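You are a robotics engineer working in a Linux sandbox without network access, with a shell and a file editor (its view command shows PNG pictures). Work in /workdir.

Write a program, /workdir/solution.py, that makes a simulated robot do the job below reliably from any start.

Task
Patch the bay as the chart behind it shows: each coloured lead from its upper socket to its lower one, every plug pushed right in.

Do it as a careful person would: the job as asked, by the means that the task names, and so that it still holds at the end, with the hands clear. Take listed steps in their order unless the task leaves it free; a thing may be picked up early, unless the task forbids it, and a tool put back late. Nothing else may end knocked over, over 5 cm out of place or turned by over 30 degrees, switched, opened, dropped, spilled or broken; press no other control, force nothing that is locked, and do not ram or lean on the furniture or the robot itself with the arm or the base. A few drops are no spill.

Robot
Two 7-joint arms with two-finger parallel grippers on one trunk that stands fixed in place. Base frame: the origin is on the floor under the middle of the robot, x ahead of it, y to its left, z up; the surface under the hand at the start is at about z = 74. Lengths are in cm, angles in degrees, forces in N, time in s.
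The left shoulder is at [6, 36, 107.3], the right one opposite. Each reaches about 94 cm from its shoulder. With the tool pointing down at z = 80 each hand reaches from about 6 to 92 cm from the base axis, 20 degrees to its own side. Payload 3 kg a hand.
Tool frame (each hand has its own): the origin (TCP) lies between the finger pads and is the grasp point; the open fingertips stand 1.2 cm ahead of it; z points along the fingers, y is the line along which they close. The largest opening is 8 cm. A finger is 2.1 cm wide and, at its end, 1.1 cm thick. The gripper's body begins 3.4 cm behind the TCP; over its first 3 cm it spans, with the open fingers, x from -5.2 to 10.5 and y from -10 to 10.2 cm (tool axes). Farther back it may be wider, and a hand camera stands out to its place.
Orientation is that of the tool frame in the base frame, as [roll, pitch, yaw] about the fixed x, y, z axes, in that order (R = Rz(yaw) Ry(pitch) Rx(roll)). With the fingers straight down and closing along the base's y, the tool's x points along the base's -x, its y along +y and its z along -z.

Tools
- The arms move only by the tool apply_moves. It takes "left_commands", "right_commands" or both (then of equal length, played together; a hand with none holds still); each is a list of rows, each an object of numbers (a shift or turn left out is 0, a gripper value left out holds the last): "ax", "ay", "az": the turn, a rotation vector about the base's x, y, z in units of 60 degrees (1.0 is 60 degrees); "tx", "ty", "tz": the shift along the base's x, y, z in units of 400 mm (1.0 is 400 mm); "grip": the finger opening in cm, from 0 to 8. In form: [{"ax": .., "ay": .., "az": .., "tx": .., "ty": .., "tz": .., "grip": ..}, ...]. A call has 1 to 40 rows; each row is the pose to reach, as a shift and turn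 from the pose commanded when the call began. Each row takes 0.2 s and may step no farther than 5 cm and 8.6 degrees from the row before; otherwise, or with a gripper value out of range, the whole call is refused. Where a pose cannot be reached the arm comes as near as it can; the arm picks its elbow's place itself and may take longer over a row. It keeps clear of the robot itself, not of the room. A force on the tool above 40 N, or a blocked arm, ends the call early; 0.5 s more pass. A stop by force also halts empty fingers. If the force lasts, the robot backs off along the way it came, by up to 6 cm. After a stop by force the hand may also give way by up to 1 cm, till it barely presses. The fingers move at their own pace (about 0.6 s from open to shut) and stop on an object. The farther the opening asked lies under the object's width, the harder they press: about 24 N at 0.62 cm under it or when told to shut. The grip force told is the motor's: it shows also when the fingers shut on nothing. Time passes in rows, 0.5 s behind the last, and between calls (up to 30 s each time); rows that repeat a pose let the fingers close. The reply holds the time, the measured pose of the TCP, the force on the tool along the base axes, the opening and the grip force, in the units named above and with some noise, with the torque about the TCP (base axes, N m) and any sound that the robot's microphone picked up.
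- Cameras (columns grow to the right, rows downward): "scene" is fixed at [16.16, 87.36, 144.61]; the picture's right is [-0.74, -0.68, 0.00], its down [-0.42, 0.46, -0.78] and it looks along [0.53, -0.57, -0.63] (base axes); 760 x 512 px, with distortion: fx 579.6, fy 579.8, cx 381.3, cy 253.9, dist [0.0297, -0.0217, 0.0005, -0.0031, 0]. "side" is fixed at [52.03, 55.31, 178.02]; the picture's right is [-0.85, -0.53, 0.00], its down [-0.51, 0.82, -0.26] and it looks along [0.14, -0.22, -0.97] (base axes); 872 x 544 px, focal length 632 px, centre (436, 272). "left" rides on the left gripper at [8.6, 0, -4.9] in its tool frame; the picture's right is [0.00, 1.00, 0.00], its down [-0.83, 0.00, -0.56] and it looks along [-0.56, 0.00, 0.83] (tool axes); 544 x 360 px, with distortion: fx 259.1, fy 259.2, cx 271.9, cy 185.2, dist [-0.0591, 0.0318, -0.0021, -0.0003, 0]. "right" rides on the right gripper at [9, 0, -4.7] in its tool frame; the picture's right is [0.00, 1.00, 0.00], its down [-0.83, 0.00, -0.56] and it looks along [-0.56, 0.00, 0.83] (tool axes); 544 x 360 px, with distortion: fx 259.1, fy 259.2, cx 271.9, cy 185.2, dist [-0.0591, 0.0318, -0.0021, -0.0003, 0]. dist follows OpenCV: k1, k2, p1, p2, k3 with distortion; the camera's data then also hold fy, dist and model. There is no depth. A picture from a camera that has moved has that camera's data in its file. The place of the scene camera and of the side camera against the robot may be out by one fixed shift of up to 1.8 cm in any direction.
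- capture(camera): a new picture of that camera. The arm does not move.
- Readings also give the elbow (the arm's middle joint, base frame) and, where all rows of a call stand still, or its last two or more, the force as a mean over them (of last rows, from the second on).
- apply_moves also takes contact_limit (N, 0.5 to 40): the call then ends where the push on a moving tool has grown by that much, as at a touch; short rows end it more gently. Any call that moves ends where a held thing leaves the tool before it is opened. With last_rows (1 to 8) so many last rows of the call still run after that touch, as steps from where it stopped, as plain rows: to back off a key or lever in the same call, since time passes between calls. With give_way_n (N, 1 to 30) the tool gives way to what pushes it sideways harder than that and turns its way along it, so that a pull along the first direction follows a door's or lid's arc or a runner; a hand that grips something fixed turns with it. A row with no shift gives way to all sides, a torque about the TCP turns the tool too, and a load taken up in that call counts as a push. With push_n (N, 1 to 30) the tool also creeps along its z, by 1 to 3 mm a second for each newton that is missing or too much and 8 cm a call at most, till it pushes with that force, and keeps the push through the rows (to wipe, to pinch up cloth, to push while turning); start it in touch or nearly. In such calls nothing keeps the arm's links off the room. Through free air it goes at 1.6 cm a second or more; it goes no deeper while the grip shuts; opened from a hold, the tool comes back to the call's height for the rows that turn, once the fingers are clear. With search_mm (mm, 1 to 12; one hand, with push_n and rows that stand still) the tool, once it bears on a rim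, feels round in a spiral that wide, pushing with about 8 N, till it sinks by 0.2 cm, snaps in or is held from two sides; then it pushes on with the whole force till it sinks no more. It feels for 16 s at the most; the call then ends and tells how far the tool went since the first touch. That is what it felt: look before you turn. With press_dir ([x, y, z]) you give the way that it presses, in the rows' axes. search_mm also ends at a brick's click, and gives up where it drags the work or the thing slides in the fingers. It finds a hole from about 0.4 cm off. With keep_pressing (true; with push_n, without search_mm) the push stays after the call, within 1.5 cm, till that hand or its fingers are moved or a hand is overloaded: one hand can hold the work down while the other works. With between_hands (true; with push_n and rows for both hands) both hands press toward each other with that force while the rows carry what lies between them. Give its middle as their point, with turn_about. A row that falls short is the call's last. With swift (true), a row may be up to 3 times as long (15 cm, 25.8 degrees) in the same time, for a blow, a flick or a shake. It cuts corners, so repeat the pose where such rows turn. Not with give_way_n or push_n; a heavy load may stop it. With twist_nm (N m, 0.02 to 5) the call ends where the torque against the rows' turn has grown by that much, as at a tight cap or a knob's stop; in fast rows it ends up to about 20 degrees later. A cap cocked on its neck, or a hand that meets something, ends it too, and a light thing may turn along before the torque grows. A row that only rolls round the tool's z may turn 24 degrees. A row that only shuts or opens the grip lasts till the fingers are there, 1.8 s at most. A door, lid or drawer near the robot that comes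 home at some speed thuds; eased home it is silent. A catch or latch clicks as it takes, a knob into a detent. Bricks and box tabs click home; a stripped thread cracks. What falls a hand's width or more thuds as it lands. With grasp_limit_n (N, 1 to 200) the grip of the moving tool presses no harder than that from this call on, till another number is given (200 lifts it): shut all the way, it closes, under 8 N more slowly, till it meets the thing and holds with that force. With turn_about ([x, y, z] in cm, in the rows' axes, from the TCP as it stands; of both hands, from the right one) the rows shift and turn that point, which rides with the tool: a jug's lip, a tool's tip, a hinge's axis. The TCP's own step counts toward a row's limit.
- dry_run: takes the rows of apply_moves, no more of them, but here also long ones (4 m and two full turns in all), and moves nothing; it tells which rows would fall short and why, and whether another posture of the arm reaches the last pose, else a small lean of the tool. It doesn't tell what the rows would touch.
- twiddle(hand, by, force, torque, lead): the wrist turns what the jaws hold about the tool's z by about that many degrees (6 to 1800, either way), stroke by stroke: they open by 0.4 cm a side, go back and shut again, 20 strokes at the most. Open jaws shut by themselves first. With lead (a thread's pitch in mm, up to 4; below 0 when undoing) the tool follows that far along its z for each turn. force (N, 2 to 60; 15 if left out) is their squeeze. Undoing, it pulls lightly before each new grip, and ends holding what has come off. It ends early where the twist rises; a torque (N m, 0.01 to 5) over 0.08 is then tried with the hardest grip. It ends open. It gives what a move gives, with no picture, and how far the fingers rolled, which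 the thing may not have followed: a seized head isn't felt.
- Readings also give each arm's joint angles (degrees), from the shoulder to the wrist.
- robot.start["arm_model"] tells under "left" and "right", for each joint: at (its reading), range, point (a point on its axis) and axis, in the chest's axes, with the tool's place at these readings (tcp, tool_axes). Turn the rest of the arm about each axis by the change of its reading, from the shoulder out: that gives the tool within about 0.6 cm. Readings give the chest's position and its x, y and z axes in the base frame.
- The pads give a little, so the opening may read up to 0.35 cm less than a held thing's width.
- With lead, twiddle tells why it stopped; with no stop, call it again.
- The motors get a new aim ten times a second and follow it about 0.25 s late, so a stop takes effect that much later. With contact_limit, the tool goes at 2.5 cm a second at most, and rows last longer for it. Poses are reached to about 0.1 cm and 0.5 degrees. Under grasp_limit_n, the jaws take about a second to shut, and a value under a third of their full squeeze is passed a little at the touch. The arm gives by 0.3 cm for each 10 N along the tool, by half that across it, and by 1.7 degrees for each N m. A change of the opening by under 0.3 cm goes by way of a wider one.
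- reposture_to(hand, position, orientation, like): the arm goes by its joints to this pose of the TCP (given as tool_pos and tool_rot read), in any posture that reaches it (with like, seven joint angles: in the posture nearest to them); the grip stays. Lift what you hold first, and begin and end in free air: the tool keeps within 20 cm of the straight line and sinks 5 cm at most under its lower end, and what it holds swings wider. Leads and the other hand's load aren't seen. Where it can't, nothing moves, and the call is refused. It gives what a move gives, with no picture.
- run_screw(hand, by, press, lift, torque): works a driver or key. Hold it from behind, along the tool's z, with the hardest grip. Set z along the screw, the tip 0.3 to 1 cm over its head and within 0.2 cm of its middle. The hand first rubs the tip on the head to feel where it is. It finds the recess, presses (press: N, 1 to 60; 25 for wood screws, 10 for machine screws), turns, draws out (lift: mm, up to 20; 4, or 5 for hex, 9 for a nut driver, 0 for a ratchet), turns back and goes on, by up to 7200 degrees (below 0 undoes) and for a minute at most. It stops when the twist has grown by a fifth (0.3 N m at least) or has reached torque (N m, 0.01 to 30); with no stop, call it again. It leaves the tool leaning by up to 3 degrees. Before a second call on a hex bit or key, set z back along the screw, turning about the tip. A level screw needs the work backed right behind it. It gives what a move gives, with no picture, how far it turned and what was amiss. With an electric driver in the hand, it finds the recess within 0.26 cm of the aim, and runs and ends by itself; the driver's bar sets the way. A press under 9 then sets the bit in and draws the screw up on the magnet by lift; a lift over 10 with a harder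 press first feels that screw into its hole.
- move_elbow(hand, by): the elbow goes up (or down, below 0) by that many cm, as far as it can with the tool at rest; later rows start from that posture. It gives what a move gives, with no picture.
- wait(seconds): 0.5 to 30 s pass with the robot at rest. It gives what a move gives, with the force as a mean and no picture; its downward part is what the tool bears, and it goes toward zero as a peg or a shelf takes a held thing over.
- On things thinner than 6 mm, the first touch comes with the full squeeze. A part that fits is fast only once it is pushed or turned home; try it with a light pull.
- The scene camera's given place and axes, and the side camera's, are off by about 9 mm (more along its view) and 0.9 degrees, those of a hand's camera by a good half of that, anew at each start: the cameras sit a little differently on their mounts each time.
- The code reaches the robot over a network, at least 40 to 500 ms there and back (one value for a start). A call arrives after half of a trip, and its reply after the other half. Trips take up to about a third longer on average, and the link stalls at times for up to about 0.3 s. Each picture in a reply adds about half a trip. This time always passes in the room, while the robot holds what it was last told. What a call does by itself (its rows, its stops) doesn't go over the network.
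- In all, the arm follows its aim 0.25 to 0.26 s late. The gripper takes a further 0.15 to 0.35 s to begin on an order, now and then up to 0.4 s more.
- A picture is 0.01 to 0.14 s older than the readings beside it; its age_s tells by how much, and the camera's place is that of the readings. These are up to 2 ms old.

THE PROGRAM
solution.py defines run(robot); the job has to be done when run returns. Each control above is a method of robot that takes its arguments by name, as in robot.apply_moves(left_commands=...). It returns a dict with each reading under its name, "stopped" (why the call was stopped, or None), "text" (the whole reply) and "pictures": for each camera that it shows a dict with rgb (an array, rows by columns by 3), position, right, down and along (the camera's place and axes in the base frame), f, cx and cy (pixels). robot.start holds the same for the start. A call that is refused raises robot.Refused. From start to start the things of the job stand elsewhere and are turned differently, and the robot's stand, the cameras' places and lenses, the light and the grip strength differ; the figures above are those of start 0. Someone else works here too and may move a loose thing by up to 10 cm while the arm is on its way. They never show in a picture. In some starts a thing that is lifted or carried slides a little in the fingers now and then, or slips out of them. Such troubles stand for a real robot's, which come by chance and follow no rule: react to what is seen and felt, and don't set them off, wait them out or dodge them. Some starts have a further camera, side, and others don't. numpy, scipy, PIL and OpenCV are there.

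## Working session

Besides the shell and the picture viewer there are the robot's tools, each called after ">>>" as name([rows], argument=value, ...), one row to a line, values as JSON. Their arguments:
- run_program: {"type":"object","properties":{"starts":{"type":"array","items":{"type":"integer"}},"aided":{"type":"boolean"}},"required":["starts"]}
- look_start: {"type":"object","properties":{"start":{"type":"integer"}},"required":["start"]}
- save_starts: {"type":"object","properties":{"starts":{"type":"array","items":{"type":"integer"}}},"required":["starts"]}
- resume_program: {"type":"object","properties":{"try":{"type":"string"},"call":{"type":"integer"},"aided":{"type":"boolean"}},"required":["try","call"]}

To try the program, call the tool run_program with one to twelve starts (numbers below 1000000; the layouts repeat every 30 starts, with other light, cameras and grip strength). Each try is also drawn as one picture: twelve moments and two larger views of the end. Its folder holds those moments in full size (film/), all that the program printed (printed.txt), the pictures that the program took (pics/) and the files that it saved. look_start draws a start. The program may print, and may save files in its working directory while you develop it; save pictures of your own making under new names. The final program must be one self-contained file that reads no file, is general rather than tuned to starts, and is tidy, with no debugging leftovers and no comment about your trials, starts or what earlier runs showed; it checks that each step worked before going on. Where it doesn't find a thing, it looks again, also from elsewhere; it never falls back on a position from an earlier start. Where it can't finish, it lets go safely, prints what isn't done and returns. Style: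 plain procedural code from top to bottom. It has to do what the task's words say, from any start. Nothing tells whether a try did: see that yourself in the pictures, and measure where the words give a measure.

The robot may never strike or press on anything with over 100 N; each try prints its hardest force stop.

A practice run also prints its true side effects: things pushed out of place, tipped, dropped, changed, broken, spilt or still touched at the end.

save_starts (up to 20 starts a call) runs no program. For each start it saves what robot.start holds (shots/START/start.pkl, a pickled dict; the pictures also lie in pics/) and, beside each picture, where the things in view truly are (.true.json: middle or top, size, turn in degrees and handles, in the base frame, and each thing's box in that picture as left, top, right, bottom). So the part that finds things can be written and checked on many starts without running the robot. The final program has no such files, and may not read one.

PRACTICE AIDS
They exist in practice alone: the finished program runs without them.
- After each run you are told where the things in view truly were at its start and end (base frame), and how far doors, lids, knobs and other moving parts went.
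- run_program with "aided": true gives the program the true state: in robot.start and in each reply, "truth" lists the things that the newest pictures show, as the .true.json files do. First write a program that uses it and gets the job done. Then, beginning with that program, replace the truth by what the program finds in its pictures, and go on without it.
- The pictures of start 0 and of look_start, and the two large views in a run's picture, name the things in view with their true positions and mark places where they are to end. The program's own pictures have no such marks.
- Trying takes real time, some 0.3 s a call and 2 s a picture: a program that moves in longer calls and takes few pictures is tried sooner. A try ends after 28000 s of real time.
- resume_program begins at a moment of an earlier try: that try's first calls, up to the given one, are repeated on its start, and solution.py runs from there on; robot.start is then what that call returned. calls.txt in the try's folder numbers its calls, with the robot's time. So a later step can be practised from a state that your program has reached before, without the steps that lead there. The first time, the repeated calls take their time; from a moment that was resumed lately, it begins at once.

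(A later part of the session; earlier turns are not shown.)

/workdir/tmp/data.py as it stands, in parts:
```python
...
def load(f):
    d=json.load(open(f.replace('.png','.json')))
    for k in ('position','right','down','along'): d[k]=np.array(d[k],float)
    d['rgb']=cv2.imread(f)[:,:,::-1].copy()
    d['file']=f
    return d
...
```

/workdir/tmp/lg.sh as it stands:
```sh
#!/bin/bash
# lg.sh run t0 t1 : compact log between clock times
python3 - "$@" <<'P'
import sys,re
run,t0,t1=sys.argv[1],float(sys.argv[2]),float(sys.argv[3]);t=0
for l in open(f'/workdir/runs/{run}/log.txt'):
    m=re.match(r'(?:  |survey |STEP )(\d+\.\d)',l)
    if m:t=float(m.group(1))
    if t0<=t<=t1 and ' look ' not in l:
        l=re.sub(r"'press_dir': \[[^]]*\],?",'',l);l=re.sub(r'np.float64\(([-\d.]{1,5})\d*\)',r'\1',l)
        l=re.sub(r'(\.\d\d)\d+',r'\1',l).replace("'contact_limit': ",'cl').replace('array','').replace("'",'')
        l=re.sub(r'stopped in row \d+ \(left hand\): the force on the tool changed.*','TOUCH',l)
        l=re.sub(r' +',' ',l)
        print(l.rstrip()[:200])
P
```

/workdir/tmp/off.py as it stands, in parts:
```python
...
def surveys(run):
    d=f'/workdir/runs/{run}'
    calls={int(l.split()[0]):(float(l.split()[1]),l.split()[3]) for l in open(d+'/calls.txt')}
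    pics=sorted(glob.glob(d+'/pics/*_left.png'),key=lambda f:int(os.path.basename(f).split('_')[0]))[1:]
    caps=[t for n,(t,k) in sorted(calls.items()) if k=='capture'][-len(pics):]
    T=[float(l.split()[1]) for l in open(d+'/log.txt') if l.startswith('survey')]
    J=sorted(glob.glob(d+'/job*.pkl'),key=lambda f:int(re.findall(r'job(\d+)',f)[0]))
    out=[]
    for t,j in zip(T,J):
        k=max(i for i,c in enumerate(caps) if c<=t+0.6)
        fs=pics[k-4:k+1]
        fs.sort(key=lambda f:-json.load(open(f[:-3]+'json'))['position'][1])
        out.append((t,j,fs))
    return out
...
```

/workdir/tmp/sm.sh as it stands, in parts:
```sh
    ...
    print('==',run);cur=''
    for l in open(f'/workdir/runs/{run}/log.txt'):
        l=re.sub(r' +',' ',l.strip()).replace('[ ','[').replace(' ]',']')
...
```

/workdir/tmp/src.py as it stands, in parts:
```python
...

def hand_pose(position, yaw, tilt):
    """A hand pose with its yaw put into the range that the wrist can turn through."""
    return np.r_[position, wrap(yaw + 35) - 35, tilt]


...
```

```bash
cd /workdir && tmp/sm.sh 015_start19 015_start21 015_start26; python3 tmp/sv.py 015_start0 0 1500 2 5 380
```

```text
== 015_start19
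41.6 s4 l7 at(-9,10,0.7,-0,0) 0.95 pin(1.57,0.04,-0.03) home 0.12s 
129.0 s0 l1 at(-5,-21,0.7,-15,0) 0.94 STOP@196.3 pin(1.45,-0.05,-0.06) home 0.05s 
221.9 s1 l3 at(-9,-14,0.7,-9,-0) 0.95 STOP@288.1 pin(1.42,0.02,-0.05) home 0.07s 
314.4 s9 l1 at(-21,2,0.7,-110,0) 0.91 STOP@339.7 STOP@356.9 SEARCH pin(1.09,0.05,0.16) park   <<<<<
397.3 s9 l1 at(-21,2,0.9,-121,-0) 0.91 STOP@436.6 SEARCH pin(0.84,0.01,0.43) park   <<<<<
478.2 s9 l1 at(-21,2,0.8,-112,0) 0.9 STOP@518.9 SEARCH pin(1.02,-0.04,0.24) park   <<<<<
560.0 s9 l1 at(-21,3,0.8,-112,-0) 0.89 STOP@599.0 SEARCH pin(1.15,0.02,0.29) home -0.95 home -0.91   <<<<<
634.4 s9 l1 cable CC0.9 park STOP@666.0   <<<<<
692.7 s9 l1 cable CC0.94 STOP@712.8 park   <<<<<
746.5 s9 l1 at(-12,9,1.0,19,1) 0.93 STOP@777.8 SEARCH pin(1.05,-0.05,-0.48) park STOP@801.5   <<<<<
821.8 s9 l1 at(-20,3,0.8,-94,-0) 0.87 STOP@859.8 SEARCH pin(1.14,-0.03,0.43) home -0.95 home -0.86   <<<<<
== 015_start21
44.3 s4 l7 at(-7,15,0.5,-3,1) 0.83 STOP@113.8 pin(1.49,0.07,-0.15) home 0.01s 
142.9 s3 l2 at(-8,2,0.7,-1,1) 0.87 STOP@209.0 pin(1.33,0.04,-0.01) home 0.97 home 0.01s 
241.8 s2 l0 at(-8,19,0.7,-2,1) 0.87 STOP@303.9 pin(1.36,0.07,0.) home -0.01s 
332.5 s1 l3 at(-7,-11,0.7,4,-10) 0.93 STOP@394.4 SEARCH pin(1.99,0.13,-0.02) home -0.02s 
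431.1 s11 l3 cable CC0.89   <<<<<
473.2 s10 l2 at(-20,16,0.7,107,0) 0.93 STOP@514.6 SEARCH pin(1.91,0.06,0.07) home 0.02s 
562.7 s11 l3 at(-18,-5,1.1,-115,-12) 0.85 STOP@601.7 SEARCH pin(2.22,0.18,-0.16) home 0.84 home -0.02s 
652.8 s7 l6 at(-7,-7,0.5,-2,-8) 0.65 STOP@712.2 SEARCH pin(1.21,0.1,-0.37) home 0.01s 
747.6 s5 l4 at(-4,30,0.7,24,0) 0.9 STOP@811.1 pin(1.37,0.05,-0.05) home 0.02s 
839.3 s12 l4 at(-19,9,0.7,96,-0) 0.93 STOP@878.0 SEARCH pin(2.05,0.09,0.12) home 0.05 home -0.63   <<<<<
931.1 s12 l4 half home -0.01s 
975.4 s6 l5 at(-11,-31,0.7,-31,0) 0.96 STOP@1038.1 pin(1.46,0.05,0.02) home 0.01s 
1066.3 s13 l5 at(-18,-26,0.8,-105,0) 0.87 STOP@1108.8 SEARCH pin(1.85,0.05,-0.15) home 0.01s 
1141.5 s14 l6 at(-18,2,0.8,89,-14) 0.86 STOP@1178.4 SEARCH pin(0.8,0.03,-0.31) park   <<<<<
1222.2 s15 l7 cable CC0.98 STOP@1244.2   <<<<<
1264.6 s14 l6 at(-15,-28,0.9,-90,-2) 0.71 STOP@1311.1 SEARCH pin(1.94,0.09,0.34) home -0.04s 
1351.2 s15 l7 at(-18,-16,0.7,-104,-1) 0.91 STOP@1390.0 pin(1.48,0.06,-0.07) home 0.0s 
1417.8 s0 l1 cable CC0.97 park   <<<<<
1474.1 s0 l1 cable CC0.96 park   <<<<<
== 015_start26
36.1 s4 l7 at(-8,11,0.7,-1,1) 0.96 pin(1.58,0.08,0.02) home 0.06s 
116.6 s0 l1 at(-8,-19,0.7,-1,0) 0.96 pin(1.72,0.05,-0.02) home 0.04s 
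199.4 s1 l3 at(-8,-11,0.7,-1,0) 0.94 STOP@256.1 pin(1.34,0.01,-0.01) home 0.2s home 0.05 
282.0 s9 l1 at(-20,2,1.0,-108,0) 0.92 STOP@318.9 SEARCH pin(1.28,0.11,0.13) home 0.05s 
346.6 s3 l2 at(-8,2,0.7,-2,0) 0.92 pin(1.74,0.06,-0.08) home 0.05s 
428.5 s2 l0 at(-8,19,0.7,-2,0) 0.95 pin(1.53,0.07,0.) home 0.06s 
508.3 s8 l0 at(-18,21,0.8,93,-0) 0.93 pin(1.68,0.09,-0.02) home 0.03s 
567.6 s10 l2 at(-20,16,0.8,109,-0) 0.93 STOP@585.7   <<<<<
601.7 s11 l3 at(-19,-6,1.0,-110,-0) 0.9 STOP@635.5 SEARCH pin(1.96,0.13,0.04) home 0.98 home 0.05s 
671.7 s10 l2 cable SHORT   <<<<<
695.9 s10 l2 cable at(-17,13,1.1,120,-11) 0.84 STOP@714.5   <<<<<
730.6 s10 l2 cable at(-17,13,1.0,125,-9) 0.95 STOP@752.3   <<<<<
768.5 s10 l2 cable at(-17,13,1.1,122,-12) 0.93 STOP@786.8   <<<<<
802.7 s10 l2 cable at(-17,13,1.1,124,-8) 0.92 STOP@822.4   <<<<<
837.8 s10 l2 cable at(-17,13,1.1,124,-10) 0.93 STOP@855.9   <<<<<
871.6 s10 l2 cable CC0.98 STOP@887.6 park   <<<<<
```

View /workdir/tmp/v.png

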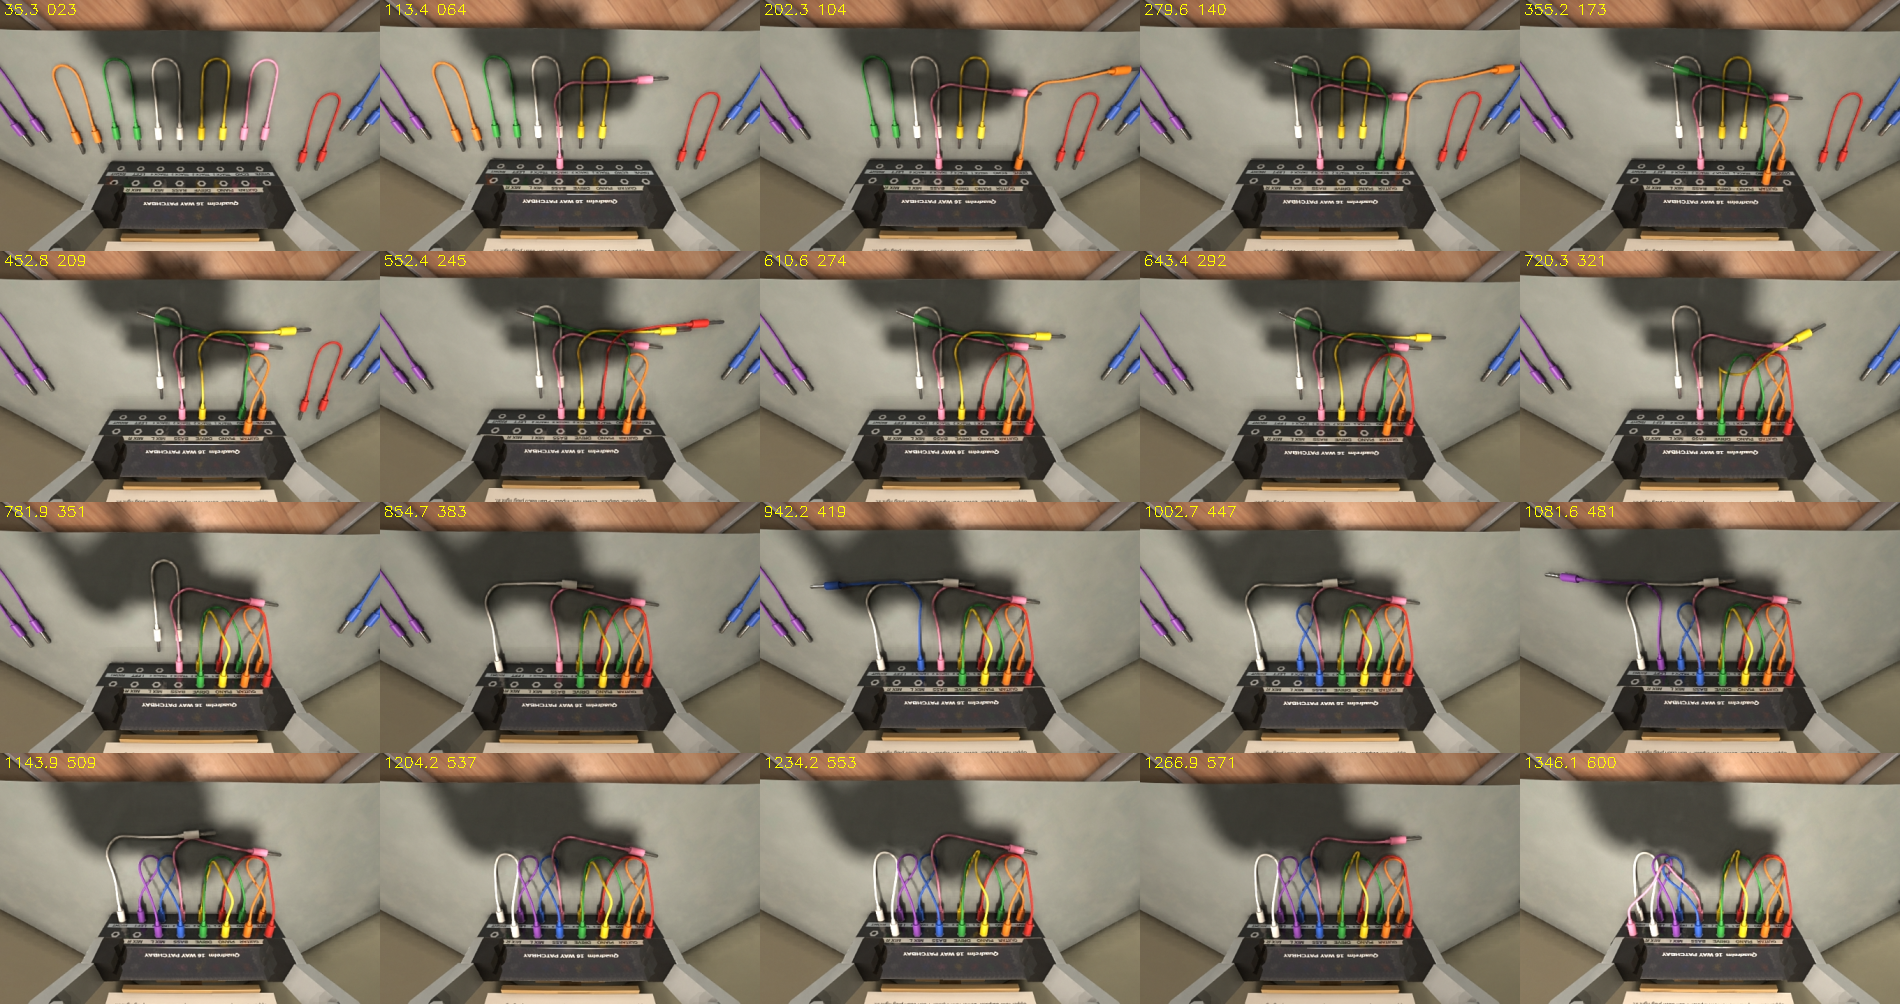

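```bash
cd /workdir && head -1 runs/015_start19/log.txt | cut -c1-50; grep ^cal runs/015_*/log.txt; tmp/lg.sh 015_start19 314 465 | grep -v " plug \| out "; tmp/lg.sh 015_start19 590 612 | grep -v " plug \| out "
```

```text
  6.4 move look [63.6  35.9  97.39 -0.1  14.8 ] [-
runs/015_start0/log.txt:cal [83.09 35.35 73.97  0.01 -0.22 -0.02 -0.52 -0.3   0.11 -0.36] [16, 16, 14, 15, 14] 0.32906248079527245
runs/015_start12/log.txt:cal [82.99 35.43 73.96 -0.05  0.31 -0.42  0.57 -0.67  0.14  0.1 ] [16, 16, 16, 15, 14] 0.38477837893047706
runs/015_start14/log.txt:cal [83.13 35.42 74.06 -0.07  0.31 -0.09 -0.12  0.22 -0.15 -0.38] [16, 16, 15, 15, 14] 0.3186437753744542
runs/015_start19/log.txt:cal [83.12 35.29 74.05  0.16 -0.65  0.63 -1.13 -0.43  0.12 -0.58] [16, 16, 14, 16, 12] 0.3728802208468096
runs/015_start21/log.txt:cal [83.03 35.27 74.04  0.1   0.17 -0.15 -1.   -0.34  0.19 -0.47] [16, 16, 14, 14, 14] 0.454008353079729
runs/015_start26/log.txt:cal [83.09 35.29 74.01 -0.03  0.44  0.2  -0.67  0.18  0.13  0.69] [16, 16, 16, 14, 14] 0.2963713794459011
 bay [-0.04 0.04 0. -0.15] 0.95
survey 314.4 unseen [] emptied set() [140, 208, 143, 172, 147, 176, 129, 171]
STEP 314.4 socket 9 lead 1 half []
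 option {cost: 0.7, pose: ([ -20.35, 2.11, 1.78, -108.74, 8.01]), opening: 3, style: (8, 0, 0.5, 0.55), plug: ([ -20.51, 1.63, 1. , -108.74, 0.01]), extra: 0, side: 0}
 328.9 move hover [ -19.92 -1.25 22.3 -109.03 8.1 ] [0.6, -0.1, -0.1] 2.99 0.0
 330.8 move hover [ -20.32 2.14 21.95 -108.45 7.9 ] [-0.1, 0.0, 0.2] 2.99 0.2
 334.2 move hover [ -20.34 2.19 5.99 -108.86 8. ] [0.2, -0.2, 0.7] 2.99 0.1
 close [ -20.53 1.56 0.7 -109.85 0.07] [-0.01 -0.08 -0.29 -1.11 0.06] 0.91
 339.7 move feel [ -20.4 2.06 1.65 -109.36 8. ] [-0.6, 0.5, 1.1] 2.99 0.1 {cl5} TOUCH
 341.1 set_grip take_plug [ -20.41 2.06 1.66 -109.36 8. ] [0.7, 0.6, 0.0] 1.3 21.9
 350.3 move feel [-8.64 10.53 11.38 0.11 8.1 ] [0.4, 0.0, -0.3] 1.3 22.2 {cl5}
 353.5 move feel [-6.09 10.39 7.99 -0.05 7.8 ] [-0.1, 0.5, 0.0] 1.3 21.4 {cl6}
 356.9 move feel [-4.57 10.49 7.91 0.01 8.1 ] [-0.6, 0.2, 0.2] 1.3 22.4 {cl5} TOUCH
 360.9 start_pin fill [-3.72 10.55 8.12 -0.05 8.3 ] [-0.1, 0.1, 0.2] 1.3 21.9 {push_n: 8, search_mm: 8} stopped in row 3 (left hand): it sank and bears again, or is held from two sides; the commanded 
 pin [ 1.09 0.05 0.16 -0.05 0.3 ]
 362.7 move fill [-6.99 10.56 8.16 0.04 8.2 ] [0.1, 0.0, -0.1] 1.3 21.9
 park [-6.48 10.56 7.2 0.04 0. ] [ -20.81 3.18 1.84 -112. 8.2 ]
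 372.2 move feel [ -20.81 3.17 7.42 -111.77 8.1 ] [-0.9, -0.2, -0.8] 1.3 21.8 {cl5}
 374.0 move feel [ -20.77 3.07 5.06 -112.27 8.1 ] [-0.7, -0.5, -0.2] 1.3 21.8 {cl5}
 376.6 move feel [ -20.78 3.31 1.81 -111.73 8.3 ] [0.4, -0.1, -0.2] 1.3 21.4 {cl4}
 378.5 set_grip put_down [ -20.78 3.31 1.82 -111.83 8.3 ] [-0.2, -0.2, -0.2] 2.96 0.1
 379.6 set_grip fill [ -20.79 3.31 1.81 -111.83 8.4 ] [-0.2, 0.0, -0.7] 2.96 0.0
RESULT False
 382.4 move withdraw [ -20.84 3.34 22.05 -111.72 8.3 ] [1.2, -0.7, -0.9] 2.96 0.1
 bay [0. 0. 0. 0.] 0.98
survey 397.3 unseen [] emptied set() [126, 198, 131, 189, 147, 179, 154, 166]
STEP 397.3 socket 9 lead 1 half []
 option {cost: 2.13, pose: ([-20.39, 3.01, 2.2 , -97.91, 7.92]), opening: 3, style: (8, 22, 0.5, 0.3), plug: ([ -20.64, 2.58, 1.17, -119.91, -0.08]), extra: 0, side: 0}
 412.1 move hover [-20.36 3.09 22.06 -98.03 8.1 ] [0.5, 0.2, -0.1] 2.99 0.0
 414.9 move hover [-20.38 2.98 6.2 -98.09 7.8 ] [0.4, -0.3, -0.5] 2.99 0.0
 close [ -20.64 2.49 0.87 -121.28 -0.02] [ 0.01 -0.08 -0.29 -1.37 0.06] 0.91
 419.9 move feel [-20.36 2.9 1.87 -98.55 8.1 ] [-0.6, -0.4, 0.1] 2.99 0.1 {cl5}
 421.3 set_grip take_plug [-20.36 2.91 1.88 -98.55 8.1 ] [-0.3, 0.8, -0.4] 1.26 21.8
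 430.3 move feel [-8.58 10.46 11.51 -0.16 8.2 ] [0.2, 0.1, -0.9] 1.25 21.8 {cl5}
 433.3 move feel [-5.98 10.57 8.01 0.44 8.2 ] [-0.9, 1.0, -0.4] 1.25 21.6 {cl6}
 436.6 move feel [-4.81 10.5 7.92 -0.06 8.1 ] [-1.0, -0.5, -0.5] 1.25 22.2 {cl5} TOUCH
 442.5 start_pin fill [-3.91 10.51 8.44 0.49 8.8 ] [-0.8, -0.2, -0.7] 1.25 22.1 {push_n: 8, search_mm: 8} stopped in row 3 (left hand): it sank and bears again, or is held from two sides; the commande
 pin [0.84 0.01 0.43 0.49 0.65]
 444.4 move fill [-6.97 10.49 8.51 0.54 8.4 ] [-0.3, -0.5, 0.0] 1.25 21.9
 park [-6.51 10.5 7.5 0.54 0. ] [ -20.83 3.13 1.84 -112. 8.4 ]
 453.4 move feel [ -20.89 3.14 8.7 -111.87 8.7 ] [-0.2, -0.6, 0.3] 1.26 21.7 {cl5}
 455.8 move feel [ -20.78 3.16 4.99 -112.35 8.3 ] [0.0, -0.1, 0.6] 1.26 22.2 {cl5}
 458.2 move feel [ -20.83 3.12 1.84 -111.93 8.3 ] [-0.2, -0.7, -0.4] 1.26 22.1 {cl4}
 459.7 set_grip put_down [ -20.83 3.12 1.85 -111.93 8.3 ] [0.2, 0.0, -0.2] 2.97 0.1
 460.8 set_grip fill [ -20.83 3.12 1.85 -111.93 8.3 ] [0.3, 0.7, 0.0] 2.97 0.1
RESULT False
 463.7 move withdraw [ -20.82 3.16 22.04 -112.02 8.3 ] [-0.3, -0.1, 0.1] 2.97 0.0
 592.2 move feel [-8.62 10.5 11.38 -0.27 8.2 ] [1.1, 0.6, 0.2] 1.26 21.6 {cl5}
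 595.4 move feel [-6.14 10.43 7.88 0.14 8.2 ] [0.0, 0.1, -0.5] 1.26 22.2 {cl6}
 599.0 move feel [-4.59 10.5 7.79 0.13 8.2 ] [-1.0, 0.5, 0.2] 1.26 21.9 {cl5} TOUCH
 604.9 start_pin fill [-3.69 10.52 8.18 0.19 8.7 ] [-1.5, 1.3, 0.4] 1.25 22.4 {push_n: 8, search_mm: 8} stopped in row 3 (left hand): it sank and bears again, or is held from two sides; the commanded 
 pin [1.15 0.02 0.29 0.19 0.5 ]
 606.4 set_grip fill [-3.69 10.52 8.19 0.19 8.7 ] [0.4, -0.1, -0.1] 2.19 0.0
 608.4 move feel [-6. 10.47 7.7 -0.15 26.6 ] [0.4, -0.1, 0.3] 2.19 0.0 {cl6}
 609.8 set_grip push_home [-6.05 10.52 7.6 -0.11 27. ] [-1.1, -0.2, -0.5] 0.92 0.1
```

```bash
cd /workdir && cat > tmp/pc.py <<'E'
# pc.py run t0 t1 [cols] [width] [crop]: the non-survey left pictures taken between two times
import sys,re,glob,cv2,numpy as np,json,os
run=sys.argv[1];t0,t1=float(sys.argv[2]),float(sys.argv[3])
cols=int(sys.argv[4]) if len(sys.argv)>4 else 3;W=int(sys.argv[5]) if len(sys.argv)>5 else 544
d=f'/workdir/runs/{run}'
calls={int(l.split()[0]):(float(l.split()[1]),l.split()[3]) for l in open(d+'/calls.txt')}
pics=sorted(glob.glob(d+'/pics/*_left.png'),key=lambda f:int(os.path.basename(f).split('_')[0]))[1:]
caps=[t for n,(t,k) in sorted(calls.items()) if k=='capture'][-len(pics):]
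ims=[]
for t,f in zip(caps,pics):
    if t0<=t<=t1 and json.load(open(f[:-3]+'json'))['position'][2]<100:
        im=cv2.imread(f)
        if len(sys.argv)>6: x0,y0,x1,y1=map(int,sys.argv[6].split(','));im=im[y0:y1,x0:x1]
        im=cv2.resize(im,(W,W*im.shape[0]//im.shape[1]),interpolation=cv2.INTER_AREA if W<im.shape[1] else cv2.INTER_CUBIC)
        cv2.putText(im,f'{t} {os.path.basename(f)[:-9]}',(3,14),0,0.5,(0,255,255),1);ims.append(im)
while len(ims)%cols: ims.append(ims[0]*0)
cv2.imwrite('/workdir/tmp/v.png',np.vstack([np.hstack(ims[i:i+cols]) for i in range(0,len(ims),cols)]))
E
python3 tmp/pc.py 015_start19 220 520 3 500
```

```text
(no output)
```

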